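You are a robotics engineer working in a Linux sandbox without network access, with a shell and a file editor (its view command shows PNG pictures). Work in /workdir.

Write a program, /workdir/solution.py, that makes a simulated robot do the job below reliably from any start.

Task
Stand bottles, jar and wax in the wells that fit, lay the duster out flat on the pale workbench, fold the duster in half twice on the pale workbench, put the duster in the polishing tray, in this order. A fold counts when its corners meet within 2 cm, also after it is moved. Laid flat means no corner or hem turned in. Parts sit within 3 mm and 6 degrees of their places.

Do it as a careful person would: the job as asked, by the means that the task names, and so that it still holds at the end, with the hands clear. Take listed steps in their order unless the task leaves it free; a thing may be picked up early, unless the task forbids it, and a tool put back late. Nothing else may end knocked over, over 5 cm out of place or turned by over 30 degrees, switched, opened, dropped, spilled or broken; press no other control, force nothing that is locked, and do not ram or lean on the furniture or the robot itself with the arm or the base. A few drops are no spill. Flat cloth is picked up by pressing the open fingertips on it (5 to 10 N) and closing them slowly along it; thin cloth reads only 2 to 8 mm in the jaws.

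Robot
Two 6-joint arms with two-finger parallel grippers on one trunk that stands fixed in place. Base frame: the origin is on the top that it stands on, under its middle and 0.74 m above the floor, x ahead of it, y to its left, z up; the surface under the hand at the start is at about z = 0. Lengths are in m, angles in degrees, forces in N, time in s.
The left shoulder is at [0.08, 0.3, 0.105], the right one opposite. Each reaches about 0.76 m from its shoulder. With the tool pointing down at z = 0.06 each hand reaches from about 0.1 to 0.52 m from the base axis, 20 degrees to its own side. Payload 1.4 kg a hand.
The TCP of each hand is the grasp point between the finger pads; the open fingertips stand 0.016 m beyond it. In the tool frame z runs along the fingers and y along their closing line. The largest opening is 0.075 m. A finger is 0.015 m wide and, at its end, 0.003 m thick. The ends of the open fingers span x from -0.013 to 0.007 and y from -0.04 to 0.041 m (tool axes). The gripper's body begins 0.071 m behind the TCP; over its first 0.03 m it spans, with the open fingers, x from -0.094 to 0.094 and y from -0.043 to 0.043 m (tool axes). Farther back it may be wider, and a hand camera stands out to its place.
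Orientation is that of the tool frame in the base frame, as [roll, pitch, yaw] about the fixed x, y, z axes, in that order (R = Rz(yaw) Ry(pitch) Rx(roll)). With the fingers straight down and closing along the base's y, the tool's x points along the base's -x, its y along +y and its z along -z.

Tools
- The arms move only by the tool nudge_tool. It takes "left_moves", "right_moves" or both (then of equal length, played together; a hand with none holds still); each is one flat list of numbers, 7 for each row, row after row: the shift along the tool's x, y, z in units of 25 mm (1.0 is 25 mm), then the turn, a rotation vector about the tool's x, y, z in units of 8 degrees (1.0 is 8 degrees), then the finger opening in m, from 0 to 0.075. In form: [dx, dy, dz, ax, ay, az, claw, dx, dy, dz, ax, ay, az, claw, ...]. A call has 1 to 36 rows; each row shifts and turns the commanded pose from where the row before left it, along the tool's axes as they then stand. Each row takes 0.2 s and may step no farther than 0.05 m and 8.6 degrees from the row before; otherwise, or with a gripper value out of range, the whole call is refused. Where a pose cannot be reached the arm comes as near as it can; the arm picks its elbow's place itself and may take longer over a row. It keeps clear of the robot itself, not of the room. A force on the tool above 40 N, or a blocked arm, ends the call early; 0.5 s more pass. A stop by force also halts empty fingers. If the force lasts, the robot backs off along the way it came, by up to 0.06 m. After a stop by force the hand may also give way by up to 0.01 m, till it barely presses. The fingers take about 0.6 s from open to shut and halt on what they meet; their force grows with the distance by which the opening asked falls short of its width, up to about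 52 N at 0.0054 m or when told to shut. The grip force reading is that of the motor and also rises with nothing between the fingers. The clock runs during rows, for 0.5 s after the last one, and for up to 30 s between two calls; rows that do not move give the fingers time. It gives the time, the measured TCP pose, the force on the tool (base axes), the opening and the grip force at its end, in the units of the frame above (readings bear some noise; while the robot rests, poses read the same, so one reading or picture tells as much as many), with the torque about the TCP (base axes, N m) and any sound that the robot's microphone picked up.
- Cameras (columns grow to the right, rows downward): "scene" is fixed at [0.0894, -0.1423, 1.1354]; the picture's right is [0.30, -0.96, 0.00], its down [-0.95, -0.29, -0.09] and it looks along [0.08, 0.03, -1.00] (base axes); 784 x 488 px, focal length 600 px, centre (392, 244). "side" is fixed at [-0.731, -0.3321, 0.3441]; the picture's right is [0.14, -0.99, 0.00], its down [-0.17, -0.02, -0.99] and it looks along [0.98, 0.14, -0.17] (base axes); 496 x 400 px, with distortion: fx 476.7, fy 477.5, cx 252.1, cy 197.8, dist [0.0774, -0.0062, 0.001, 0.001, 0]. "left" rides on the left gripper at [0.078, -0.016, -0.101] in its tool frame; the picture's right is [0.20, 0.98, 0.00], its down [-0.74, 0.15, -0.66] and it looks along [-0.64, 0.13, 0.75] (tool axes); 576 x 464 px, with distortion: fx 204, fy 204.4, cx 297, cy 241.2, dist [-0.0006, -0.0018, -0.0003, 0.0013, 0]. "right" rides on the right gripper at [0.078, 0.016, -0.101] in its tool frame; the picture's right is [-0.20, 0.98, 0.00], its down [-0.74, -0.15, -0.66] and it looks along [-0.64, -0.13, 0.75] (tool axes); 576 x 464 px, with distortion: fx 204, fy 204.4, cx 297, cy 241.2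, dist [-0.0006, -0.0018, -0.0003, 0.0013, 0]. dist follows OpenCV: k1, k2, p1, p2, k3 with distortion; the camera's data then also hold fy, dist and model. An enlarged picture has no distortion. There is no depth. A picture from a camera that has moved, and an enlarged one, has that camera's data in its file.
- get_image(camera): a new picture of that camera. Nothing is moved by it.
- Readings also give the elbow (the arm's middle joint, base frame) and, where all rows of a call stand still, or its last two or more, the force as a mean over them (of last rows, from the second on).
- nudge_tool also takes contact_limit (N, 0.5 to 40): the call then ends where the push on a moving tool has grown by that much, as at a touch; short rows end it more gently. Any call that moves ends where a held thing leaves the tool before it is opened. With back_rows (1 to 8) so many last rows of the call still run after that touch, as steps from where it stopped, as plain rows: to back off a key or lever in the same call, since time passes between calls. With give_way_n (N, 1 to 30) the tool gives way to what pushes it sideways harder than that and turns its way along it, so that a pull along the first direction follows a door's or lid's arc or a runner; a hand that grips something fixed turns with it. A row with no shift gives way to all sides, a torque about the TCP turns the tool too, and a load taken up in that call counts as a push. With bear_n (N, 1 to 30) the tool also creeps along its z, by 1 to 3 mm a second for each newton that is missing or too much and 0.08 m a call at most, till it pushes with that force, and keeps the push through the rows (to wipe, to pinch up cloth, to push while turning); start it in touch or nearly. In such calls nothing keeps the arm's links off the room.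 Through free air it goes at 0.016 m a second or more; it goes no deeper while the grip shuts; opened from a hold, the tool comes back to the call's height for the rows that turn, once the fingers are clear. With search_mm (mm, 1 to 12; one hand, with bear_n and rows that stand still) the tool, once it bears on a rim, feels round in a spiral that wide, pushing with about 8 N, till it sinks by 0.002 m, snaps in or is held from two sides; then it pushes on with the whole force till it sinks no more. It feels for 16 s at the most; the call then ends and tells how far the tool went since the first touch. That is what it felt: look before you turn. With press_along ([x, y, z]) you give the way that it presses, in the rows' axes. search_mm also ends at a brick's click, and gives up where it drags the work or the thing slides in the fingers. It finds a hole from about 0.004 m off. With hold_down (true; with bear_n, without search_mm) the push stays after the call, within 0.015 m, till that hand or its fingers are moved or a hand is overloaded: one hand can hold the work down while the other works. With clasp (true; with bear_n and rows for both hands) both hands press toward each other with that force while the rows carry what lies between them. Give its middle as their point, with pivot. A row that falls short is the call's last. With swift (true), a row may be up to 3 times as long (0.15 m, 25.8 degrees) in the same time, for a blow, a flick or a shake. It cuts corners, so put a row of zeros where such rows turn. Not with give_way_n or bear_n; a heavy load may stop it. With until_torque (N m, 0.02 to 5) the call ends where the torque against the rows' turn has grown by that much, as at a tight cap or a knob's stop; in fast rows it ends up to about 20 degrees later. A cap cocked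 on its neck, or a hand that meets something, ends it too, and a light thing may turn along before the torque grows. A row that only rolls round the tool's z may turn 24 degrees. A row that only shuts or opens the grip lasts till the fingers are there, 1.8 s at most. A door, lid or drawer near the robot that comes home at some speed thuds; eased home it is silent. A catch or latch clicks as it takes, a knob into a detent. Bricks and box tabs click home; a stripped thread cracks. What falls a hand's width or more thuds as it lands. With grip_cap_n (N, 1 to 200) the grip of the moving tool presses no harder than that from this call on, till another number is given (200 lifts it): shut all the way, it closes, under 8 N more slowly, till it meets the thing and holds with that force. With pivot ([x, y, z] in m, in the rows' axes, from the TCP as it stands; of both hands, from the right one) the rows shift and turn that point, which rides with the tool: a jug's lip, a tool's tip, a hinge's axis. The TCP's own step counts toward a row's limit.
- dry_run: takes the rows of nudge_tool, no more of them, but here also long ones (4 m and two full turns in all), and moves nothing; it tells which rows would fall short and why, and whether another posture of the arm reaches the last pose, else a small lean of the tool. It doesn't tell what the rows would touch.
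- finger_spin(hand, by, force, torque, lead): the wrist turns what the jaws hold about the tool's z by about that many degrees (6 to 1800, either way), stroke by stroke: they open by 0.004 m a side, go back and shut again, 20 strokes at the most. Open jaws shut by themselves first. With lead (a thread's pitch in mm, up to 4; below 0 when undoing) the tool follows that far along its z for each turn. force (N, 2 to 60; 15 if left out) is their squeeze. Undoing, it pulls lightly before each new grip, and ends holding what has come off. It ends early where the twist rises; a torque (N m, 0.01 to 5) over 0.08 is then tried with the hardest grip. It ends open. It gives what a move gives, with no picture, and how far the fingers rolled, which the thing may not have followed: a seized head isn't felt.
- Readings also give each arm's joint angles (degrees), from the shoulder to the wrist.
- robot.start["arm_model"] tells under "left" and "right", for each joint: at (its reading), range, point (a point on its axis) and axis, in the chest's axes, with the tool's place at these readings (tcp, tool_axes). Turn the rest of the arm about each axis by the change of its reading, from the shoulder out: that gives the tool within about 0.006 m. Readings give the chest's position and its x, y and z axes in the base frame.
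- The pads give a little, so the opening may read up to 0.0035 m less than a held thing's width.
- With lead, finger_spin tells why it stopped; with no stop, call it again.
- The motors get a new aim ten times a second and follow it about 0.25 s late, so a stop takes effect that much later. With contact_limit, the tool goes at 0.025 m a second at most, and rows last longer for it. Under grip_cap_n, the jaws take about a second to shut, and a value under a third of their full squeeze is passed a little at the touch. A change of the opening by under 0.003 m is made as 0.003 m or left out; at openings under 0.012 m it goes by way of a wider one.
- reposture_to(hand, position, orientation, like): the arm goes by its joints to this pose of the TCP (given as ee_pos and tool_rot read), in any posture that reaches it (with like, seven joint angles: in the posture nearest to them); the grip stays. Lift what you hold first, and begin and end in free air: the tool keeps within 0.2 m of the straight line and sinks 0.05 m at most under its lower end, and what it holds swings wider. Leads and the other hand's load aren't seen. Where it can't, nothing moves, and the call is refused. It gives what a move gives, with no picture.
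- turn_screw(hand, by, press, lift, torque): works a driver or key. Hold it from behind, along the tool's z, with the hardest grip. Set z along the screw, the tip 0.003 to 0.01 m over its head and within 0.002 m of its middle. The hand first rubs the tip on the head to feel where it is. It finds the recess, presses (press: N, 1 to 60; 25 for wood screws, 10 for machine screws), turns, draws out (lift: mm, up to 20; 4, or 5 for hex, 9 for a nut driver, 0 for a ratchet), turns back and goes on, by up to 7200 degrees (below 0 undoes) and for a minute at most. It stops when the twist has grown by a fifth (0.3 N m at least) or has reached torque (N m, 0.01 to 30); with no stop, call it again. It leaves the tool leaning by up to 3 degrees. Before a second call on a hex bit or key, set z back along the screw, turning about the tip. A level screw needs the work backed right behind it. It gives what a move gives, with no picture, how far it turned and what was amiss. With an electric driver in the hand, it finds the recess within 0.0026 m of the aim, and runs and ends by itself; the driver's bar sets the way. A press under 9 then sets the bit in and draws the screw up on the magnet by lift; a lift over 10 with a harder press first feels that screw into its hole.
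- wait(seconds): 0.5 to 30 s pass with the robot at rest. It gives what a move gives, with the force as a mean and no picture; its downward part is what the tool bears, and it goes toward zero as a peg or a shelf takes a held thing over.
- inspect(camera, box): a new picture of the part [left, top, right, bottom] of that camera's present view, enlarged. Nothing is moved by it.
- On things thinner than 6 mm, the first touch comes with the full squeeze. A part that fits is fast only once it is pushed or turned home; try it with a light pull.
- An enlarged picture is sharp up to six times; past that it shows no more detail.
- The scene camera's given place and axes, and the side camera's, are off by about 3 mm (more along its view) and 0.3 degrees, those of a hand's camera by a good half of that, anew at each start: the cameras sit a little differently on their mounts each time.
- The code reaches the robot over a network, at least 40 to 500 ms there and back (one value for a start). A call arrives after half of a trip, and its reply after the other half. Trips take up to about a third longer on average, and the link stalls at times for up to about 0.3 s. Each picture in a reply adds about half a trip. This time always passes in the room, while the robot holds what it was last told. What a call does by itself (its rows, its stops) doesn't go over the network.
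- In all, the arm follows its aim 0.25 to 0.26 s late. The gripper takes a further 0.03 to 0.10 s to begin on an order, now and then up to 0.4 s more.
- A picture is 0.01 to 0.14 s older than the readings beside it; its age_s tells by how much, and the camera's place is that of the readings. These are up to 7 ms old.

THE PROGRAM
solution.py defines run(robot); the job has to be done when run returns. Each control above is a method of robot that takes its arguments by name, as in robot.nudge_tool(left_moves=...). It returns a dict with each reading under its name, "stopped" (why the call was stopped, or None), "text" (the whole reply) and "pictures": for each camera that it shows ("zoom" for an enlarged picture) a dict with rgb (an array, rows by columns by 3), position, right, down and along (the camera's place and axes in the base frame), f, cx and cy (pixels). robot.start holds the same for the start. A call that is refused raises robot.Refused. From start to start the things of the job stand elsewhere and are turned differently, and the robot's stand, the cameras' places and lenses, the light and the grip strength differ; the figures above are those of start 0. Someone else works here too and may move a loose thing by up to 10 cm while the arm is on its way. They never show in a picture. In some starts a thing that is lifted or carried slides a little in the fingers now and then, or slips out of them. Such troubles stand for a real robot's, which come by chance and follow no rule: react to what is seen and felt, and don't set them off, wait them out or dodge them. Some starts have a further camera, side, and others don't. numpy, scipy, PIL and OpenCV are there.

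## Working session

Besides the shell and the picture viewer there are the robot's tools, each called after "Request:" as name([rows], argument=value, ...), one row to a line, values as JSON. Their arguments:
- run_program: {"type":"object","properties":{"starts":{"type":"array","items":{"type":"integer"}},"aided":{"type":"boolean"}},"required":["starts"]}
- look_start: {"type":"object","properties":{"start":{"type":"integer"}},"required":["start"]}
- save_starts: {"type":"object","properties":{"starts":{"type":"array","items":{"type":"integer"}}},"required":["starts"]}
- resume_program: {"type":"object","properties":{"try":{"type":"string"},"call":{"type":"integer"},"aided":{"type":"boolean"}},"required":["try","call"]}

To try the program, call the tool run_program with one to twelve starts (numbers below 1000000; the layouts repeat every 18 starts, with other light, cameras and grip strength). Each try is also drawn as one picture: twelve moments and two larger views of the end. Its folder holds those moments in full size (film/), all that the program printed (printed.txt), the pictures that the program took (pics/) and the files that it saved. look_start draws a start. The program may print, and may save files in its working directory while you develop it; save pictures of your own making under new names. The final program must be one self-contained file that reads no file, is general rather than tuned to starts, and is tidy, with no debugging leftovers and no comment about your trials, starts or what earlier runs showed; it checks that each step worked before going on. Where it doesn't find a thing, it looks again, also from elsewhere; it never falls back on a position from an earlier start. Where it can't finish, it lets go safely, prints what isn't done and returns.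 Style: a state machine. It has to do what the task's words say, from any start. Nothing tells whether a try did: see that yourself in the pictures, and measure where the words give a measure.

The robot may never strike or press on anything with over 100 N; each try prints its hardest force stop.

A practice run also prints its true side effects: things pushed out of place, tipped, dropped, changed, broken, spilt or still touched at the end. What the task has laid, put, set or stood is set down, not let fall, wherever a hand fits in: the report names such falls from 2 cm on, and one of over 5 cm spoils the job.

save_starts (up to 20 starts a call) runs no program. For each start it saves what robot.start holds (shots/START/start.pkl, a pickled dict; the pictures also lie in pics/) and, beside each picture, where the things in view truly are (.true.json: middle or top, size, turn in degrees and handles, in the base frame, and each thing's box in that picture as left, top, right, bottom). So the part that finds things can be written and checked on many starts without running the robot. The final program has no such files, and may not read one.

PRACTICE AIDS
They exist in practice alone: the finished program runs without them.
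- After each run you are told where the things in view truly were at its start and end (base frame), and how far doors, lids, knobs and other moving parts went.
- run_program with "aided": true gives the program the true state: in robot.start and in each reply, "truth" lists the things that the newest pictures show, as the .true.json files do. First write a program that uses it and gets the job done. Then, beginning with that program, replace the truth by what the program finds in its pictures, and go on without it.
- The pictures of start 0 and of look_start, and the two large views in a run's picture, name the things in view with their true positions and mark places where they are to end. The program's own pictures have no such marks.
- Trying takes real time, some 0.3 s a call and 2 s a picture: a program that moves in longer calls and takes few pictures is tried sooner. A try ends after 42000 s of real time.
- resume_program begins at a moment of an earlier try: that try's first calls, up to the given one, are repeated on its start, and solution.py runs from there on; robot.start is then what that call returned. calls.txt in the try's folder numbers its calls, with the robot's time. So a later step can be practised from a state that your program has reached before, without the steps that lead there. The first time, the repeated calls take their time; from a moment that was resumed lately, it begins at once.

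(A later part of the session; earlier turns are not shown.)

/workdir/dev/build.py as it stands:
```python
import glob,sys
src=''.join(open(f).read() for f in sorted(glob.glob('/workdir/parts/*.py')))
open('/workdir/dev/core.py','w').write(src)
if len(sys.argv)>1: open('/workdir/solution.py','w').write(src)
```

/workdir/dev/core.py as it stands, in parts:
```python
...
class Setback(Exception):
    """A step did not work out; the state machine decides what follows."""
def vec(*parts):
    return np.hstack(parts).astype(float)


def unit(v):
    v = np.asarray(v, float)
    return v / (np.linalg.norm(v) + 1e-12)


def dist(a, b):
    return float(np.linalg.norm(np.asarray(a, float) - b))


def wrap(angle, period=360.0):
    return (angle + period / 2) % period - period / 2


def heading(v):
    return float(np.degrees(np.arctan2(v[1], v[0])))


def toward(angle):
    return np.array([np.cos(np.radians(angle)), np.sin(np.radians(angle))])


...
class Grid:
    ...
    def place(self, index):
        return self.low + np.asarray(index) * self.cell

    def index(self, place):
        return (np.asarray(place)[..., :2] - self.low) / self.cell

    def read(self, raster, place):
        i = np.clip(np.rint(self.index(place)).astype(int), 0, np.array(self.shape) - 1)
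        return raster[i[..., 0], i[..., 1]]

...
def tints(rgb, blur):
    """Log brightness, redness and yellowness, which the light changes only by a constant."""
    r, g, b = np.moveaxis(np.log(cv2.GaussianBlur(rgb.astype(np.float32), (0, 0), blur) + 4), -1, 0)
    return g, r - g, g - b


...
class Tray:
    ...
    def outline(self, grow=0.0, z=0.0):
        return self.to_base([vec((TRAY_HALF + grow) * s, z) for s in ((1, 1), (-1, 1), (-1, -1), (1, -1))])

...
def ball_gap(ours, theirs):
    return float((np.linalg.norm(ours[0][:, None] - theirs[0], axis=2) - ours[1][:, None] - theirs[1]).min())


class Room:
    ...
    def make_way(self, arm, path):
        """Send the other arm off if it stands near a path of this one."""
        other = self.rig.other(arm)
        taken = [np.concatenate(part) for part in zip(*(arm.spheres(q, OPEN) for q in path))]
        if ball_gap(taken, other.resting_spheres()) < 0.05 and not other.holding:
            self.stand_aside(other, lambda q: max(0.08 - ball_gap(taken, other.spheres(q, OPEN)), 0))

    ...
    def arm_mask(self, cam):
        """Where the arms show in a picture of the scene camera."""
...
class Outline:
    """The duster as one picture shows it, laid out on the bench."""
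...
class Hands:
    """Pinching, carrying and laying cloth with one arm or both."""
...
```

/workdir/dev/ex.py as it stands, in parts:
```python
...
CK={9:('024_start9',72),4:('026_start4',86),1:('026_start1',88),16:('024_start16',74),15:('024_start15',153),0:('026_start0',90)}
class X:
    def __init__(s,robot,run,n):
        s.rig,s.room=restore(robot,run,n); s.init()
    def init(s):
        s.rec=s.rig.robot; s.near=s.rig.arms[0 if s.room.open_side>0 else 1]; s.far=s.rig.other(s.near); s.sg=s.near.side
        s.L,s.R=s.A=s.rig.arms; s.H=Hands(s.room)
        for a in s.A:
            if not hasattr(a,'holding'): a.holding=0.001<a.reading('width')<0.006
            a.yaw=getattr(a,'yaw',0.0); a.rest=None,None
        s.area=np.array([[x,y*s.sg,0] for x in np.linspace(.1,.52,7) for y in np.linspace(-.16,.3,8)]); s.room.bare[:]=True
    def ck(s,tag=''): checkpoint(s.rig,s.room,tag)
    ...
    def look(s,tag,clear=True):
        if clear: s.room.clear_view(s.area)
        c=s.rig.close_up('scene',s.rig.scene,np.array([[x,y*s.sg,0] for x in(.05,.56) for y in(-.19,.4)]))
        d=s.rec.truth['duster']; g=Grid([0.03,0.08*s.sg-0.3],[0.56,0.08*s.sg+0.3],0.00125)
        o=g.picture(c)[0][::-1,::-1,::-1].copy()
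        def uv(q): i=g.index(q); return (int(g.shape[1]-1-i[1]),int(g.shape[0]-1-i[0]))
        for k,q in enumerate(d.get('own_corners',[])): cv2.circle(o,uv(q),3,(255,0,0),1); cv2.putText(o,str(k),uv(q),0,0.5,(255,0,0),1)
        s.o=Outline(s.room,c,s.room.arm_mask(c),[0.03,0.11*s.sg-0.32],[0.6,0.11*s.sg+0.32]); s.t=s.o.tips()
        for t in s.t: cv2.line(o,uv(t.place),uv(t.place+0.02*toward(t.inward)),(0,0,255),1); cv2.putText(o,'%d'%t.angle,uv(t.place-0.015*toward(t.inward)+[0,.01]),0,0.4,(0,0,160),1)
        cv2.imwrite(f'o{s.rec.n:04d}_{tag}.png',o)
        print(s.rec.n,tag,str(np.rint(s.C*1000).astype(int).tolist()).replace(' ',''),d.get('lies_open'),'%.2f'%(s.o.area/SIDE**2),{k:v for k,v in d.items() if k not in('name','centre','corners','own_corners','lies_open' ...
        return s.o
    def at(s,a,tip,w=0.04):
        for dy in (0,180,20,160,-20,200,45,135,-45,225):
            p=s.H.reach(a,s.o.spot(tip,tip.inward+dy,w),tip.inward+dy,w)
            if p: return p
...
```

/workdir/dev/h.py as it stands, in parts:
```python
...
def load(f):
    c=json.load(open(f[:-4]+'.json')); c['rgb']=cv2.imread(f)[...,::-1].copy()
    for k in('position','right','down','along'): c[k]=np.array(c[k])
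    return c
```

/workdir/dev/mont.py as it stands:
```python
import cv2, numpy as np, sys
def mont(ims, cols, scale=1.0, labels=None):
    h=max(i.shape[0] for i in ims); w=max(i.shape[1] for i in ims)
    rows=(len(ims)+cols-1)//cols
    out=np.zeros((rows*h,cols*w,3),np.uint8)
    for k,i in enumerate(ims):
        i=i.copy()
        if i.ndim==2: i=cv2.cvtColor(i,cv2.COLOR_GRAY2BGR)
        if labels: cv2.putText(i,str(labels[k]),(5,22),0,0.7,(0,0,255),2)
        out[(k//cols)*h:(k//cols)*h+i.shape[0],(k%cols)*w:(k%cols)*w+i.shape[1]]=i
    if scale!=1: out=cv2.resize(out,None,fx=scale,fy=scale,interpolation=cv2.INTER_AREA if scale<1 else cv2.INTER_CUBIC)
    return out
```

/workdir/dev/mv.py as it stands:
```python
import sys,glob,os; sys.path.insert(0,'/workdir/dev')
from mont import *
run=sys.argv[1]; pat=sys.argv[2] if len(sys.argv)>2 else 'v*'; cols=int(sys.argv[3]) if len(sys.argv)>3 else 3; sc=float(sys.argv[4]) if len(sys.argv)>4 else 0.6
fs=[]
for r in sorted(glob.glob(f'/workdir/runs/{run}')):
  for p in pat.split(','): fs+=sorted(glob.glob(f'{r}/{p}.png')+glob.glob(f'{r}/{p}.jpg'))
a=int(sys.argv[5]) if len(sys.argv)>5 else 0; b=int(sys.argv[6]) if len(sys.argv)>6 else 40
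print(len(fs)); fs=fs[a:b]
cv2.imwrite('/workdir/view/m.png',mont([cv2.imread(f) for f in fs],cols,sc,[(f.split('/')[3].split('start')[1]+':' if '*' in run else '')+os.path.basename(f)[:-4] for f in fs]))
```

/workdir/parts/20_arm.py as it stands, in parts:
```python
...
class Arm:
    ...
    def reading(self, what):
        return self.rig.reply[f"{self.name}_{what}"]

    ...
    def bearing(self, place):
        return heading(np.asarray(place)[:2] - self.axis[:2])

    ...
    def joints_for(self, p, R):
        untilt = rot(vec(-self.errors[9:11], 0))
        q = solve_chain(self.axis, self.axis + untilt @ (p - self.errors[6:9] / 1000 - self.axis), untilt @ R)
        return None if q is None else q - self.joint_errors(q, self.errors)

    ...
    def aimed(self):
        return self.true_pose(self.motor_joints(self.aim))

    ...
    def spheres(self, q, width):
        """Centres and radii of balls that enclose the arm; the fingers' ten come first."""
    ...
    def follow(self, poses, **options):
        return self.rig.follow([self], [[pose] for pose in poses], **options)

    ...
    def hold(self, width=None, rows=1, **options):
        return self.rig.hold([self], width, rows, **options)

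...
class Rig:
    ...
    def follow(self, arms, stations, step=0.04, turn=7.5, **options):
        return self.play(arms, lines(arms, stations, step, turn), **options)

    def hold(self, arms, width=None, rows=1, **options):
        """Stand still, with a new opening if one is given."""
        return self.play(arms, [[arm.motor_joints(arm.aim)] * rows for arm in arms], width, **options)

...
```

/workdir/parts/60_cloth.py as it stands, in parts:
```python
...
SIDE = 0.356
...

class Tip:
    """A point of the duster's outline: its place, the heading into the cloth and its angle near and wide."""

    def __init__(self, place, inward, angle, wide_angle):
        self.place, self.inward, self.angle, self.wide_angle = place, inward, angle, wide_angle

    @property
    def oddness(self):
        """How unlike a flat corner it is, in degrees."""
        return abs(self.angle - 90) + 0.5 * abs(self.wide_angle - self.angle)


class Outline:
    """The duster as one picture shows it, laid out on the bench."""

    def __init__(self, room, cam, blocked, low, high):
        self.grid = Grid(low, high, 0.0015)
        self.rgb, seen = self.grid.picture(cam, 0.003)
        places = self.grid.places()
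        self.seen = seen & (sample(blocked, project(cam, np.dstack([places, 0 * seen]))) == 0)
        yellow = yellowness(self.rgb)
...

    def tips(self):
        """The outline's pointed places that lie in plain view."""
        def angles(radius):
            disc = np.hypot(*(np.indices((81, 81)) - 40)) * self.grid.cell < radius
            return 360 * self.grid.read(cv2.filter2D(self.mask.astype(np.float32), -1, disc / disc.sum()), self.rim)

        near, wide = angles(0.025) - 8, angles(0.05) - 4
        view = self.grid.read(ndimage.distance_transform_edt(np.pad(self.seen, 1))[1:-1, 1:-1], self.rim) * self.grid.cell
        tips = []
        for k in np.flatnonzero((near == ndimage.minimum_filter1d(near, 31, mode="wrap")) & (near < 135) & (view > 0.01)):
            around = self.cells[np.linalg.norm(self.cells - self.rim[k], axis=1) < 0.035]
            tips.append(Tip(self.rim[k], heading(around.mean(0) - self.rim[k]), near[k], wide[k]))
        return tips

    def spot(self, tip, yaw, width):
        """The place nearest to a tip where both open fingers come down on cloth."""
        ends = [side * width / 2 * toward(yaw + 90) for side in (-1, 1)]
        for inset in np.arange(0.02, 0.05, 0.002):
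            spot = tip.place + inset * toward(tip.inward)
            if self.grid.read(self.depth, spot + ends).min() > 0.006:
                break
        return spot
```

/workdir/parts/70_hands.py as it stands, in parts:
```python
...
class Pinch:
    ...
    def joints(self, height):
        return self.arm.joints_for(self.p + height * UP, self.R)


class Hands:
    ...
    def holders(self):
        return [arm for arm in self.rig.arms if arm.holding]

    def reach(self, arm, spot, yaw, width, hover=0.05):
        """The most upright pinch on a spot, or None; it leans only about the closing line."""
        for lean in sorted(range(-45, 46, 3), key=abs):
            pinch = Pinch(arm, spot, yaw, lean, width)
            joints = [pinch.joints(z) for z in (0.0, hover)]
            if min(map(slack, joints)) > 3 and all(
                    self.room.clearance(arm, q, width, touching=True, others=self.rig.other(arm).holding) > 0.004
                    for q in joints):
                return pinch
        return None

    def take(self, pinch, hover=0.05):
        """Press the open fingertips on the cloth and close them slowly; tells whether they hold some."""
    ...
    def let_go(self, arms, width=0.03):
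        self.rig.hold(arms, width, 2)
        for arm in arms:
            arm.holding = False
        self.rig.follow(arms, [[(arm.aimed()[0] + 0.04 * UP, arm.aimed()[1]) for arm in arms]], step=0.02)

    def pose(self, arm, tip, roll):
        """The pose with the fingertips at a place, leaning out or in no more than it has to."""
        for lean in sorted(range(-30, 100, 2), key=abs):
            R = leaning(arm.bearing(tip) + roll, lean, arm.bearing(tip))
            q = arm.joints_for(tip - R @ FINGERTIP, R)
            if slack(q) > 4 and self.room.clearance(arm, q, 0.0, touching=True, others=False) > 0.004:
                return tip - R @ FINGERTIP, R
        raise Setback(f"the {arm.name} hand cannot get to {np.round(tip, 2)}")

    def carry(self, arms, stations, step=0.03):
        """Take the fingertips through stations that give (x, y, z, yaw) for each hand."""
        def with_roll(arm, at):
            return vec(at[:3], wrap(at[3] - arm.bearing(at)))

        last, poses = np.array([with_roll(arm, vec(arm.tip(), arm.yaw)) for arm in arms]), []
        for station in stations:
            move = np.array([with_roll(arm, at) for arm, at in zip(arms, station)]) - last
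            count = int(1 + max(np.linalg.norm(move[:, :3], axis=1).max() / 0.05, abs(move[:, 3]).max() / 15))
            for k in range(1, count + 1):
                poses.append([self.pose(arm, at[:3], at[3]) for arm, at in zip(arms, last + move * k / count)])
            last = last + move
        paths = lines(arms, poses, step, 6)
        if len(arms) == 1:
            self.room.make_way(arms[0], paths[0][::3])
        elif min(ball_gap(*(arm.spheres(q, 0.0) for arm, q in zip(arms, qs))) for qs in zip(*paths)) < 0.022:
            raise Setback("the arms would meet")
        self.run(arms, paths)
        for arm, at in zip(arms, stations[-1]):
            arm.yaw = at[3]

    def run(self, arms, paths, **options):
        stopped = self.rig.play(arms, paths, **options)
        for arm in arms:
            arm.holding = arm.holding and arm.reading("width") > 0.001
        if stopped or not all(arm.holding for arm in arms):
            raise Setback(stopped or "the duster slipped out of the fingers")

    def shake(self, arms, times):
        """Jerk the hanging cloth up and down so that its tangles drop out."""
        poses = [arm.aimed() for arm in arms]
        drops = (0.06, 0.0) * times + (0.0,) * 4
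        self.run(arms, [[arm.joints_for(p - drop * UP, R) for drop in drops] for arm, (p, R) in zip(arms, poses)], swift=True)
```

View /workdir/view/m.png

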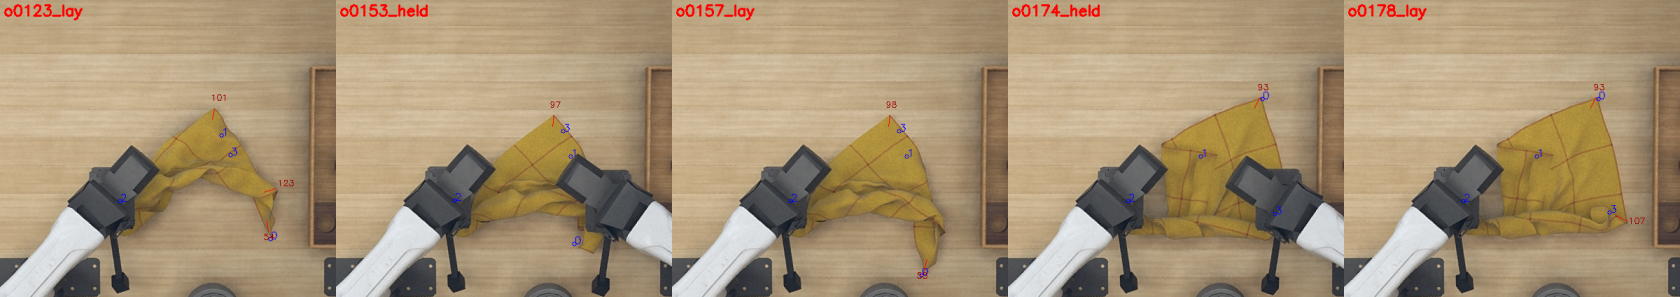

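```bash
cd /workdir
python3 - <<'E'
s=open('/workdir/parts/60_cloth.py').read()
a=s.index("class Tip:"); b=s.index("class Outline:")
s=s[:a]+'''class Tip:
    """A pointed place of the duster's outline, with the heading into the cloth and its angle."""

    def __init__(self, index, place, inward, angle):
        self.index, self.place, self.inward, self.angle = index, place, inward, angle


class Stretch:
    """A fairly straight part of the outline between two tips, and how well it lies along the weave."""

    def __init__(self, ends, bulge, along_weave):
        self.ends, self.bulge, self.along_weave = ends, bulge, along_weave
        self.length = dist(ends[0].place, ends[1].place)
        self.middle = (ends[0].place + ends[1].place) / 2


'''+s[b:]
a=s.index("    def tips(self):")
s=s[:a]+'''    def tips(self):
        """The outline's pointed places that lie in plain view."""
        disc = np.hypot(*(np.indices((41, 41)) - 20)) * self.grid.cell < 0.025
        angles = 360 * self.grid.read(cv2.filter2D(self.mask.astype(np.float32), -1, disc / disc.sum()), self.rim) - 8
        view = self.grid.read(ndimage.distance_transform_edt(np.pad(self.seen, 1))[1:-1, 1:-1], self.rim) * self.grid.cell
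        tips = []
        for k in np.flatnonzero((angles == ndimage.minimum_filter1d(angles, 31, mode="wrap")) & (angles < 145) & (view > 0.01)):
            around = self.cells[np.linalg.norm(self.cells - self.rim[k], axis=1) < 0.035]
            tips.append(Tip(k, self.rim[k], heading(around.mean(0) - self.rim[k]), angles[k]))
        return tips

    def weave(self):
        """For each cell, the strength of the red check line through it times e to the 4i(its heading)."""
        red = tints(self.rgb, 1.2)[1]
        xx, xy, yy = (cv2.Sobel(red, cv2.CV_32F, 2 - k, k, ksize=5) for k in (2, 1, 0))
        bend = (xx - yy + 2j * xy)[self.mask]
        strength = np.minimum(abs(bend), np.maximum(-(xx + yy)[self.mask], 0)) * (self.depth[self.mask] > 0.006)
        return np.maximum(strength - 2 * np.median(abs(bend)), 0) * np.exp(2j * np.angle(bend))

    def stretches(self):
        weave, found = self.weave(), []
        for a, b in itertools.permutations(self.tips(), 2):
            along, length = unit(b.place - a.place), dist(a.place, b.place)
            across = np.array([-along[1], along[0]])
            bulge = abs((np.roll(self.rim, -a.index, 0)[:(b.index - a.index) % len(self.rim) + 1] - a.place) @ across).max()
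            if length > 0.13 and bulge < 0.012 + 0.06 * length:
                run, depth = ((self.cells - a.place) @ np.column_stack([along, across])).T
                lines = weave[(run > 0) & (run < length) & (abs(depth) < 0.06)]
                match = (lines.sum() * np.exp(-4j * np.radians(heading(along)))).real / (abs(lines).sum() + 1e-9)
                found.append(Stretch((a, b), bulge, match))
        return found

    def spot(self, tip, yaw, width):
        """The place nearest to a tip where both open fingers come down on cloth, or None."""
        near = self.cells[np.linalg.norm(self.cells - tip.place, axis=1) < 0.06]
        soles = np.array([side * width / 2 * toward(yaw + 90) + end * 0.003 * toward(yaw) for side in (-1, 1) for end in (-1, 1)])
        near = near[self.grid.read(self.depth, near[:, None] + soles).min(1) > 0.006]
        return near[np.linalg.norm(near - tip.place, axis=1).argmin()] if len(near) else None
'''
open('/workdir/parts/60_cloth.py','w').write(s)

s=open('/workdir/parts/70_hands.py').read()
a=s.index("    def carry(self"); b=s.index("    def run(self")
s=s[:a]+'''    def course(self, arms, stations):
        """The arms' poses, a short way apart, through stations that give (x, y, z, yaw) for each fingertip."""
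        stops = np.array([[vec(at[:3], wrap(at[3] - arm.bearing(at))) for arm, at in zip(arms, station)]
                          for station in stations])
        poses = []
        for last, move in zip(stops, np.diff(stops, axis=0)):
            count = int(1 + max(np.linalg.norm(move[:, :3], axis=1).max() / 0.05, abs(move[:, 3]).max() / 15))
            for k in range(1, count + 1):
                poses.append([self.pose(arm, at[:3], np.clip(at[3], -105, 105)) for arm, at in zip(arms, last + move * k / count)])
                if len(arms) == 2 and self.gap([arm.joints_for(*pose) for arm, pose in zip(arms, poses[-1])]) < 0.022:
                    raise Setback("the arms would meet")
        return poses

    def gap(self, joints, width=0.0):
        return ball_gap(*(arm.spheres(q, width) for arm, q in zip(self.rig.arms, joints)))

    def carry(self, arms, stations, step=0.03):
        paths = lines(arms, self.course(arms, [[vec(arm.tip(), arm.yaw) for arm in arms], *stations]), step, 6)
        if len(arms) == 1:
            self.room.make_way(arms[0], paths[0][::3])
        self.run(arms, paths)
        for arm, at in zip(arms, stations[-1]):
            arm.yaw = at[3]

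'''+s[b:]
s+='''

def bar(middle, z, span, yaws, turn=0.0):
    """A station for both hands, a span apart on a line that is turned from the y axis."""
    return [vec(middle + side * span / 2 * toward(90 + turn), z, yaw + turn) for side, yaw in zip((1, -1), yaws)]


class Pair:
    """Two pinches and the way on which they lift the cloth until it hangs across the robot's front."""

    def __init__(self, pinches, turn, centre_y):
        self.pinches, self.turn, self.centre_y = pinches, turn, centre_y
        self.yaws = [pinch.yaw - turn for pinch in pinches]
        line = pinches[0].spot - pinches[1].spot
        self.span = np.linalg.norm(line)
        middle, goal, slant = pinches[1].spot + line / 2, vec(0.37, centre_y), wrap(heading(line) - 90)
        self.lift = [bar(middle + (goal - middle) * t, 0.06 + 0.2 * t, self.span - 0.01,
                         [y + (turn - slant) * (1 - t) for y in self.yaws], slant * (1 - t)) for t in np.linspace(0, 1, 5)]

    def at(self, x, z):
        return bar(vec(x, self.centre_y), z, self.span - 0.01, self.yaws)


def plan_pair(hands, outline, stretch, centre_y, width=0.035):
    """The best way for the two hands to take a stretch by its ends, or None."""
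    options = []
    for tips in (stretch.ends, stretch.ends[::-1]):
        turn = wrap(heading(tips[0].place - tips[1].place) - 90)
        choices = [[], []]
        for arm, tip, choice in zip(hands.rig.arms, tips, choices):
            for yaw in (0, -45, 45, -90) if abs(turn) < 125 else ():
                spot = outline.spot(tip, turn + arm.side * yaw, width)
                pinch = None if spot is None else hands.reach(arm, spot, turn + arm.side * yaw, width)
                if pinch:
                    choice.append((abs(yaw) / 90 + abs(pinch.lean) / 45 + dist(spot, tip.place) / 0.02, pinch))
        options += [(a[0] + b[0] + abs(turn) / 45, Pair([a[1], b[1]], turn, centre_y)) for a, b in itertools.product(*choices)]
    for _, pair in sorted(options, key=lambda option: option[0]):
        if min(hands.gap([pair.pinches[0].joints(a), pair.pinches[1].joints(b)], width)
               for a, b in ((0, 0), (0, 0.05), (0.05, 0))) > 0.028:
            try:
                hands.course(hands.rig.arms, [[vec(p.spot, 0.01, p.yaw) for p in pair.pinches], *pair.lift, pair.at(0.17, 0.015)])
                return pair
            except Setback:
                continue
    return None
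'''
open('/workdir/parts/70_hands.py','w').write(s)
s=open('/workdir/dev/ex.py').read()
s=s.replace("        cv2.imwrite(f'o{s.rec.n","""        s.s=s.o.stretches()
        for e in s.s: cv2.line(o,uv(e.ends[0].place),uv(e.ends[1].place),(0,160,0),1); cv2.putText(o,'%.1f'%e.along_weave,uv(e.middle),0,0.45,(0,100,0),1)
        cv2.imwrite(f'o{s.rec.n""")
a=s.index("    def at(s,a,tip")
s=s[:a]+'''    def both(s,pair):
        s.room.make_way(s.L,[pair.pinches[0].joints(0)])
        for p in pair.pinches:
            ok=s.H.take(p); print('  take',p.arm.name[0],p.spot,int(p.yaw),p.lean,p.arm.reading('width'),end='')
            if not ok:
                if s.H.holders(): s.H.let_go(s.H.holders())
                print(); return False
        print(); return True
    def lay(s,pair,end=0.17,drop=0.33,far=0.55,shakes=3):
        s.H.carry(s.A,[*pair.lift,pair.at(0.43,0.44)])
        if shakes: s.H.shake(s.A,shakes)
        s.H.carry(s.A,[pair.at(x,z) for x,z in((far,drop+0.02),(far-0.09,drop-0.04),(end+0.04,0.05),(end,0.015))])
    def spread(s,n):
        for it in range(n):
            if s.H.holders(): s.H.let_go(s.H.holders())
            o=s.look('free'); s.ck()
            if o.area>0.96*SIDE**2: return True
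            for e in sorted(s.s,key=lambda e:-(min(e.length,0.34)/0.1+2*e.along_weave-e.bulge/0.02-sum(abs(t.angle-90) for t in e.ends)/60)):
                pair=plan_pair(s.H,o,e,0.04*s.sg)
                if pair: break
                print('  no plan',e.middle)
            else: return False
            if s.both(pair): s.lay(pair)
'''
open('/workdir/dev/ex.py','w').write(s)
E
python3 dev/build.py
cat > solution.py <<'E'
import sys; sys.path.insert(0,'/workdir/dev')
from ex import *
def run(robot):
    x=X(robot,'037_start9',178); x.spread(6)
E
```

```text
(no output)
```

Request:
resume_program(try="037_start9", call=178, aided=true)

```text
start 9: the program ran to its end; ended at 490 s after 94 calls; force stops 0; side effects: none; picture: runs/038_start9/film.png
truly, at the start (base frame, m): polishing tray middle [0.243, -0.012, 0.014], turned 29.0 degrees; shellac bottle middle [0.284, 0.028, 0.054], turned 29.0 degrees; oil bottle middle [0.244, -0.119, 0.046], turned 29.0 degrees; pumice jar middle [0.323, -0.065, 0.034], turned 29.0 degrees; wax stick middle [0.201, -0.029, 0.044], turned 29.0 degrees; duster middle [0.294, 0.571, 0.017], its own corners [[0.241, 0.458, 0.001], [0.215, 0.587, 0.001], [0.411, 0.645, 0.001], [0.406, 0.59, 0.001]], 27% lying open; pale workbench top [0.16, 0.345, 0.0], turned -90.0 degrees; polishing tray top [0.26, -0.043, 0.006], turned 29.0 degrees
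truly, at the end (base frame, m): polishing tray middle [0.274, -0.292, 0.014], turned 89.0 degrees; shellac bottle middle [0.259, -0.237, 0.054], turned 89.0 degrees; oil bottle middle [0.368, -0.343, 0.046], turned 89.0 degrees; pumice jar middle [0.359, -0.248, 0.034], turned 89.0 degrees; wax stick middle [0.268, -0.337, 0.044], turned 89.0 degrees; duster middle [0.243, 0.022, 0.007], its own corners [[0.376, -0.09, 0.008], [0.412, 0.144, 0.001], [0.237, 0.178, 0.01], [0.176, -0.048, 0.001]], 51% lying open; pale workbench top [0.16, 0.345, 0.0], turned -90.0 degrees; polishing tray top [0.31, -0.292, 0.006], turned 89.0 degrees
182 free [[382,-76,6],[280,34,16],[190,185,30],[179,-96,8]] 0.4 0.37 
CK 182  t=333
  no plan [ 0.274 -0.098]
  take l [0.153 0.145] 4 0 0.0019  take r [ 0.167 -0.101] 4 0 0.0019
212 free [[359,-106,12],[306,79,23],[229,176,16],[187,-35,1]] 0.37 0.33 
CK 212  t=387
  no plan [ 0.252 -0.092]
  no plan [0.142 0.016]
  take l [0.175 0.148] -6 0 0.0022  take r [ 0.164 -0.069] -51 0 0.0022
242 free [[370,-84,2],[364,150,1],[216,168,1],[175,-40,2]] 0.5 0.48 
CK 242  t=439
  no plan [0.247 0.147]
  no plan [0.369 0.034]
  no plan [ 0.273 -0.094]
  no plan [0.128 0.043]
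  no plan [0.29  0.157]
  take l [0.141 0.132] 5 0 0.0013  take r [ 0.168 -0.074] -39 0 0.0019
272 free [[376,-90,8],[412,144,1],[237,178,10],[176,-48,1]] 0.51 0.50 
CK 272  t=490
  no plan [0.393 0.026]
  no plan [0.293 0.152]
  no plan [ 0.246 -0.071]
  no plan [0.146 0.055]
  no plan [ 0.182 -0.071]
```

```bash
cd /workdir; python3 dev/mv.py 038_start9 'o*' 4 0.9
```

```text
4
```

View /workdir/view/m.png

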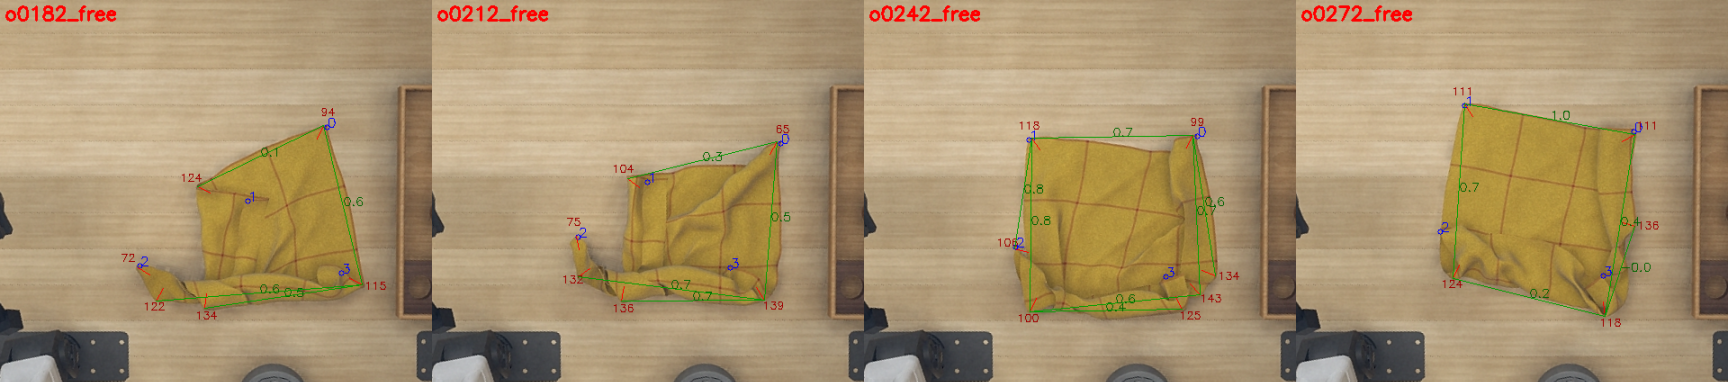

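```bash
cd /workdir; cat > dev/off.py <<'E'
from ex import *
def offline(run,n,pic=None):
    x=X.__new__(X); x.rig,x.room,n,tr=pickle.load(open(f'/workdir/runs/{run}/ck{n:04d}.pkl','rb')); x.init(); x.tr=tr
    f=f'/workdir/runs/{run}/v{pic or n:04d}_scenez.png'
    if os.path.exists(f):
        x.c=c=load(f); x.o=Outline(x.room,c,x.room.arm_mask(c),[0.03,0.11*x.sg-0.32],[0.6,0.11*x.sg+0.32])
    return x
E
cat > dev/t7.py <<'E'
from off import *
import core
x=offline('038_start9',272); H=x.H
oc=Hands.course
def c2(s,a,st):
    try: return oc(s,a,st)
    except Setback as e: print('    ',e); raise
Hands.course=c2
for e in x.o.stretches():
    t=time.time(); print(e.middle,e.length); p=plan_pair(H,x.o,e,0.04); print('  ->',p and [(q.spot,q.yaw,q.lean) for q in p.pinches],time.time()-t)
E
cd dev; python3 t7.py 2>&1 | uniq -c | head -50
```

```text
      1 [ 0.182 -0.071] 0.13092173234417576
      1   -> None 0.0803673267364502
      1 [ 0.246 -0.071] 0.25523371642477016
      1      the arms would meet
      1   -> None 0.0926198959350586
      1 [0.393 0.026] 0.23921590666174353
      7      the arms would meet
      1   -> None 0.37482404708862305
      1 [0.293 0.152] 0.24206300832634467
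      2      the arms would meet
      1   -> None 0.09024858474731445
      1 [0.146 0.055] 0.217918562770591
      6      the arms would meet
      1   -> None 0.062427520751953125
```

```bash
cd /workdir; python3 - <<'E'
s=open('/workdir/parts/70_hands.py').read()
s=s.replace('''    def reach(self, arm, spot, yaw, width, hover=0.05):
        """The most upright pinch on a spot, or None; it leans only about the closing line."""
        for lean in sorted(range(-45, 46, 3), key=abs):''','''    def reach(self, arm, spot, yaw, width, liked=0, hover=0.05):
        """The pinch on a spot whose lean (only about the closing line) is nearest to the liked one, or None."""
        for lean in sorted(range(-45, 46, 3), key=lambda lean: abs(lean - liked)):''')
s=s.replace('''    def pose(self, arm, tip, roll):
        """The pose with the fingertips at a place, leaning out or in no more than it has to."""
        for lean in sorted(range(-30, 100, 2), key=abs):''','''    def pose(self, arm, tip, roll, liked=0):
        """The pose with the fingertips at a place whose outward lean is nearest to the liked one."""
        for lean in sorted(range(-30, 100, 2), key=lambda lean: abs(lean - liked)):''')
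s=s.replace('''                poses.append([self.pose(arm, at[:3], np.clip(at[3], -105, 105)) for arm, at in zip(arms, last + move * k / count)])
                if len(arms) == 2 and self.gap([arm.joints_for(*pose) for arm, pose in zip(arms, poses[-1])]) < 0.022:
                    raise Setback("the arms would meet")
        return poses
''','''                poses.append(self.poses(arms, last + move * k / count))
        return poses

    def poses(self, arms, stop):
        """Poses for (x, y, z, roll) of each hand; two hands lean as far as it takes to keep them apart."""
        for lean in range(0, 61, 6):
            poses = [self.pose(arm, at[:3], np.clip(at[3], -105, 105), lean) for arm, at in zip(arms, stop)]
            if len(arms) == 1 or self.gap([arm.joints_for(*pose) for arm, pose in zip(arms, poses)]) > 0.025:
                return poses
        raise Setback("the arms would meet")
''')
s=s.replace('''            for yaw in (0, -45, 45, -90) if abs(turn) < 125 else ():
                spot = outline.spot(tip, turn + arm.side * yaw, width)
                pinch = None if spot is None else hands.reach(arm, spot, turn + arm.side * yaw, width)''','''            for yaw, lean in itertools.product((0, -45, 45, -90) if abs(turn) < 125 else (), (0, 24)):
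                spot = outline.spot(tip, turn + arm.side * yaw, width)
                pinch = None if spot is None else hands.reach(arm, spot, turn + arm.side * yaw, width, lean)''')
open('/workdir/parts/70_hands.py','w').write(s)
E
python3 dev/build.py; cd dev; python3 t7.py 2>&1 | uniq -c | head -50
```

```text
      1 [ 0.182 -0.071] 0.13092173234417576
      1   -> None 0.20842576026916504
      1 [ 0.246 -0.071] 0.25523371642477016
      1   -> [(array([ 0.14 , -0.057]), 35.86982351772133, 0), (array([ 0.356, -0.078]), 80.86982351772133, 0)] 0.22422504425048828
      1 [0.393 0.026] 0.23921590666174353
      1   -> [(array([0.4  , 0.126]), -10.112040310912619, 0), (array([ 0.369, -0.068]), -10.112040310912619, 0)] 0.09092330932617188
      1 [0.293 0.152] 0.24206300832634467
      1   -> [(array([0.197, 0.156]), 86.09145570554051, -15), (array([0.39, 0.14]), 86.09145570554051, 27)] 0.210097074508667
      1 [0.146 0.055] 0.217918562770591
      2      the right hand cannot get to [ 0.14 -0.04  0.06]
      1   -> [(array([0.188, 0.151]), -13.94059117029002, 0), (array([ 0.141, -0.056]), 31.05940882970998, 24)] 0.20835471153259277
```

```bash
cd /workdir; cat > solution.py <<'E'
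import sys; sys.path.insert(0,'/workdir/dev')
from ex import *
def run(robot):
    x=X(robot,'038_start9',272); x.spread(5)
E
```

```text
(no output)
```

Request:
resume_program(try="038_start9", call=272, aided=true)

```text
start 9: the program ran to its end; ended at 727 s after 146 calls; force stops 0; side effects: pk cloth is still touched; picture: runs/039_start9/film.png
truly, at the start (base frame, m): polishing tray middle [0.243, -0.012, 0.014], turned 29.0 degrees; shellac bottle middle [0.284, 0.028, 0.054], turned 29.0 degrees; oil bottle middle [0.244, -0.119, 0.046], turned 29.0 degrees; pumice jar middle [0.323, -0.065, 0.034], turned 29.0 degrees; wax stick middle [0.201, -0.029, 0.044], turned 29.0 degrees; duster middle [0.294, 0.571, 0.017], its own corners [[0.241, 0.458, 0.001], [0.215, 0.587, 0.001], [0.411, 0.645, 0.001], [0.406, 0.59, 0.001]], 27% lying open; pale workbench top [0.16, 0.345, 0.0], turned -90.0 degrees; polishing tray top [0.26, -0.043, 0.006], turned 29.0 degrees
truly, at the end (base frame, m): polishing tray middle [0.274, -0.292, 0.014], turned 89.0 degrees; shellac bottle middle [0.259, -0.237, 0.054], turned 89.0 degrees; oil bottle middle [0.368, -0.343, 0.046], turned 89.0 degrees; pumice jar middle [0.359, -0.248, 0.034], turned 89.0 degrees; wax stick middle [0.268, -0.337, 0.044], turned 89.0 degrees; duster middle [0.249, 0.04, 0.005], its own corners [[0.165, -0.111, 0.011], [0.163, 0.144, 0.001], [0.399, 0.221, 0.003], [0.407, -0.131, 0.004]], 73% lying open; pale workbench top [0.16, 0.345, 0.0], turned -90.0 degrees; polishing tray top [0.31, -0.292, 0.006], turned 89.0 degrees
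273 free [[376,-90,8],[412,144,1],[237,178,10],[176,-48,1]] 0.51 0.50 
CK 273  t=490
  take l [0.4   0.126] -10 0 0.0038  take r [ 0.369 -0.068] -10 0 0.0019
303 free [[193,-80,5],[176,160,4],[430,232,9],[454,-120,1]] 0.75 0.72 
CK 303  t=544
  take l [0.429 0.208] 4 0 0.0013  take r [ 0.447 -0.092] 4 3 0.0301
332 free [[186,-94,6],[192,172,2],[436,236,4],[462,-93,1]] 0.72 0.69 
CK 332  t=590
  take l [0.43 0.21] 5 0 0.0019  take r [ 0.453 -0.066] 5 6 0.0016
363 free [[405,-146,1],[402,163,1],[185,203,3],[183,-122,3]] 0.77 0.75 
CK 363  t=639
  take l [0.406 0.157] -2 0 0.0019   !386 stopped in row 1 (right hand): the held thing left the tool; the commanded pose is now the measured one
  take r [ 0.399 -0.117] -2 0 0.0301
393 free [[427,-123,1],[412,169,1],[197,209,4],[201,-116,3]] 0.74 0.72 
CK 393  t=682
  take l [0.409 0.162] 2 0 0.0019  take r [ 0.418 -0.095] 2 0 0.0016
```

```bash
cd /workdir; python3 dev/mv.py 039_start9 'o*' 4 0.9 1
```

```text
5
```

View /workdir/view/m.png

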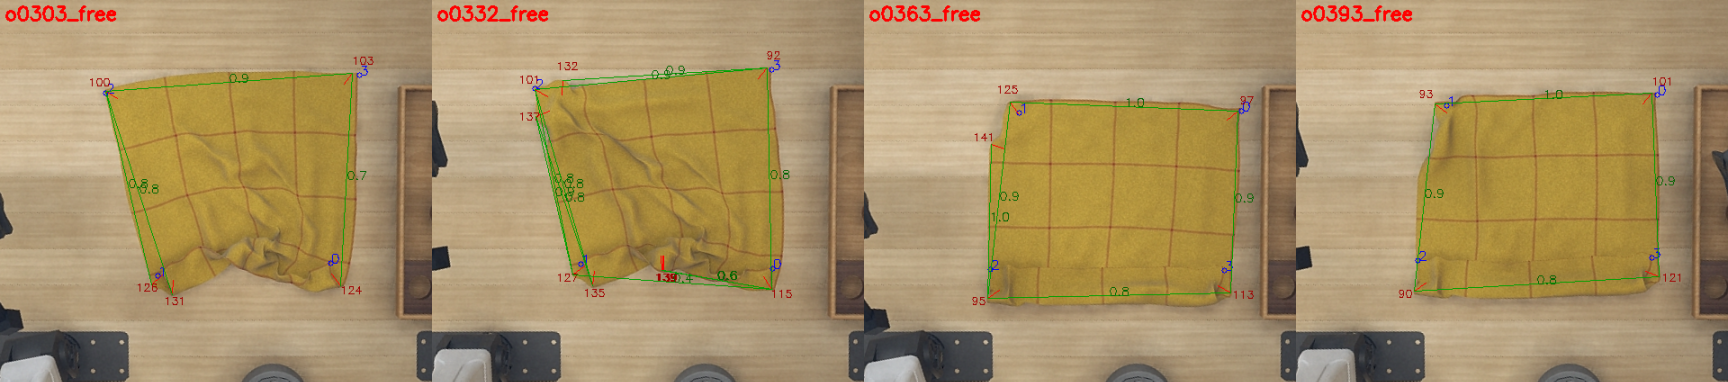

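```bash
cd /workdir; python3 - <<'E'
s=open('/workdir/parts/60_cloth.py').read()
a=s.index("        for k in np.flatnonzero((angles =="); b=s.index("    def weave")
s=s[:a]+'''        for k in np.flatnonzero((angles == ndimage.minimum_filter1d(angles, 31, mode="wrap")) & (angles < 145) & (view > 0.01)):
            flanks = [self.rim[(k + way * np.arange(5, 28)) % len(self.rim)] for way in (1, -1)]
            middles = [flank.mean(0) for flank in flanks]
            rays = [np.linalg.svd(flank - middle)[2][0] for flank, middle in zip(flanks, middles)]
            rays = [ray * np.sign(ray @ (middle - self.rim[k])) for ray, middle in zip(rays, middles)]
            apex = middles[0] + rays[0] * np.linalg.lstsq(np.transpose(rays), middles[1] - middles[0], rcond=None)[0][0]
            tips.append(Tip(k, apex if dist(apex, self.rim[k]) < 0.007 else self.rim[k], rays))
        return tips

'''+s[b:]
s=s.replace('''    """A pointed place of the duster's outline, with the heading into the cloth and its angle."""

    def __init__(self, index, place, inward, angle):
        self.index, self.place, self.inward, self.angle = index, place, inward, angle
''','''    """A pointed place of the duster's outline, with the directions of its two flanks."""

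    def __init__(self, index, place, rays):
        self.index, self.place, self.rays = index, place, rays
        self.inward = heading(rays[0] + rays[1])
        self.angle = abs(wrap(heading(rays[0]) - heading(rays[1])))
''')
open('/workdir/parts/60_cloth.py','w').write(s)
s=open('/workdir/dev/ex.py').read()
s=s.replace("for e in s.s: cv2.line","for e in s.s*s.show: cv2.line").replace("class X:\n","class X:\n    show=1\n")
open('/workdir/dev/ex.py','w').write(s)
E
python3 dev/build.py
cat > solution.py <<'E'
import sys; sys.path.insert(0,'/workdir/dev')
from ex import *
def run(robot):
    x=X(robot,'039_start9',363); H=x.H; x.show=0; x.look('0')
    # name, pinch yaw(left), end yaw(left), width, inset from held edge, from side, end z, wipe
    for name,y0,y1,w,e1,e2,z,wipe in (('o2',-90,-90,.03,.024,.016,.015,0),('o2wipe',-90,-90,.03,.024,.016,.01,.04),('diag',45,45,.03,.022,.022,.03,0),('twist',-125,-45,.03,.022,.022,.02,0),('o1high',0,0,.035,.015,.028,.05,0),('o2high',-90,-90,.03,.024,.016,.045,0)):
        for attempt in range(2):
            tips=[max(x.t,key=lambda t:t.place@[1,s*.7]) for s in (1,-1)]
            turn=wrap(heading(tips[0].place-tips[1].place)-90)
            P=[H.reach(a,t.place-e1*toward(turn)-a.side*e2*toward(turn+90),turn+a.side*y0,w) for a,t in zip(x.A,tips)]
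            if None in P: print(name,'no reach'); break
            pair=Pair(P,turn,0.03)
            if not x.both(pair): x.look('fail'); continue
            H.carry(x.A,[*pair.lift,pair.at(0.43,0.44)]); H.shake(x.A,2); pair.yaws=[y1,-y1]
            H.carry(x.A,[pair.at(*s) for s in((0.55,0.36),(0.46,0.29),(0.2,z+0.02),(0.15,z))])
            x.look(name+'H',False); x.ck()
            if wipe:
                x.rig.hold(x.A,0.015,1); x.rig.follow(x.A,[[(a.aimed()[0]+[-wipe/2,0,0],a.aimed()[1]) for a in x.A]],step=0.01)
            H.let_go(x.A); x.look(name); x.ck(); break
E
```

```text
(no output)
```

Request:
resume_program(try="039_start9", call=363, aided=true)

```text
start 9: the program ran to its end; ended at 1149 s after 286 calls; force stops 0; side effects: none; picture: runs/040_start9/film.png
truly, at the start (base frame, m): polishing tray middle [0.243, -0.012, 0.014], turned 29.0 degrees; shellac bottle middle [0.284, 0.028, 0.054], turned 29.0 degrees; oil bottle middle [0.244, -0.119, 0.046], turned 29.0 degrees; pumice jar middle [0.323, -0.065, 0.034], turned 29.0 degrees; wax stick middle [0.201, -0.029, 0.044], turned 29.0 degrees; duster middle [0.294, 0.571, 0.017], its own corners [[0.241, 0.458, 0.001], [0.215, 0.587, 0.001], [0.411, 0.645, 0.001], [0.406, 0.59, 0.001]], 27% lying open; pale workbench top [0.16, 0.345, 0.0], turned -90.0 degrees; polishing tray top [0.26, -0.043, 0.006], turned 29.0 degrees
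truly, at the end (base frame, m): polishing tray middle [0.274, -0.292, 0.014], turned 89.0 degrees; shellac bottle middle [0.259, -0.237, 0.054], turned 89.0 degrees; oil bottle middle [0.368, -0.343, 0.046], turned 89.0 degrees; pumice jar middle [0.359, -0.248, 0.034], turned 89.0 degrees; wax stick middle [0.268, -0.337, 0.044], turned 89.0 degrees; duster middle [0.268, 0.033, 0.003], its own corners [[0.173, -0.14, 0.002], [0.168, 0.199, 0.002], [0.435, 0.208, 0.008], [0.426, -0.144, 0.001]], 82% lying open; pale workbench top [0.16, 0.345, 0.0], turned -90.0 degrees; polishing tray top [0.31, -0.292, 0.006], turned 89.0 degrees
364 0 [[405,-146,1],[402,163,1],[185,203,3],[183,-122,3]] 0.77 0.75 
  take l [0.393 0.166] -91 0 0.0013   !386 stopped in row 1 (right hand): the held thing left the tool; the commanded pose is now the measured one
  take r [ 0.383 -0.122] 88 0 0.0301
393 fail [[414,-134,2],[415,166,1],[214,214,4],[191,-112,2]] 0.76 0.74 
  take l [0.404 0.162] -91 0 0.0016  take r [ 0.395 -0.115] 88 0 0.0016
418 o2H [[160,-120,10],[157,190,8],[440,213,1],[420,-137,4]] 0.81 0.76 
CK 418  t=740
423 o2 [[167,-119,20],[171,190,1],[440,213,2],[420,-137,4]] 0.82 0.81 
CK 423  t=749
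   !434 stopped in row 1 (left hand): the held thing left the tool; the commanded pose is now the measured one
  take l [0.415 0.198] -92 0 0.0301
438 fail [[164,-119,23],[180,193,1],[443,214,5],[422,-134,4]] 0.81 0.79 
   !447 stopped in row 1 (left hand): the held thing left the tool; the commanded pose is now the measured one
  take l [0.418 0.197] -92 0 0.0301
451 fail [[164,-115,26],[187,195,1],[447,213,4],[422,-134,4]] 0.81 0.79 
  take l [0.427 0.193] 41 0 0.0019  take r [ 0.407 -0.11 ] -48 0 0.0301
478 fail [[151,-113,23],[187,195,1],[451,213,11],[429,-131,1]] 0.82 0.80 
  take l [0.427 0.19 ] 41 0 0.0019   !499 stopped in row 1 (right hand): the held thing left the tool; the commanded pose is now the measured one
  take r [ 0.411 -0.106] -48 0 0.0301
506 fail [[163,-116,17],[194,196,1],[453,209,22],[441,-122,1]] 0.81 0.79 
  take l [0.43  0.187] -126 0 0.0019  take r [ 0.421 -0.097] 123 0 0.0301
533 fail [[172,-119,16],[200,194,1],[458,207,25],[453,-115,2]] 0.8 0.78 
  take l [0.431 0.185] -124 0 0.0022  take r [ 0.434 -0.091] 125 0 0.0301
561 fail [[184,-120,16],[209,193,1],[469,208,23],[463,-116,2]] 0.79 0.77 
  take l [0.456 0.181] 0 0 0.0013  take r [ 0.453 -0.087] 0 6 0.0019
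587 o1highH [[411,-159,3],[414,181,1],[166,166,36],[149,-108,32]] 0.77 0.61 
CK 587  t=1037
592 o1high [[411,-159,3],[415,180,1],[165,175,13],[162,-101,5]] 0.84 0.82 
CK 592  t=1044
  take l [0.388 0.16 ] -89 0 0.0019  take r [ 0.391 -0.143] 90 0 0.0301
619 fail [[428,-152,3],[422,190,1],[171,183,15],[165,-104,15]] 0.85 0.83 
  take l [0.398 0.174] -88 0 0.0019  take r [ 0.407 -0.136] 91 0 0.0013
644 o2highH [[157,-140,32],[156,193,25],[435,208,8],[425,-144,1]] 0.81 0.75 
CK 644  t=1139
649 o2high [[173,-140,2],[168,199,2],[435,208,8],[426,-144,1]] 0.82 0.80 
CK 649  t=1149
```

```bash
cd /workdir; python3 dev/mv.py 040_start9 'o0393*,o0418*,o0423*,o0438*,o0506*,o0561*,o0587*,o0592*,o0644*,o0649*' 5 0.72
```

```text
10
```

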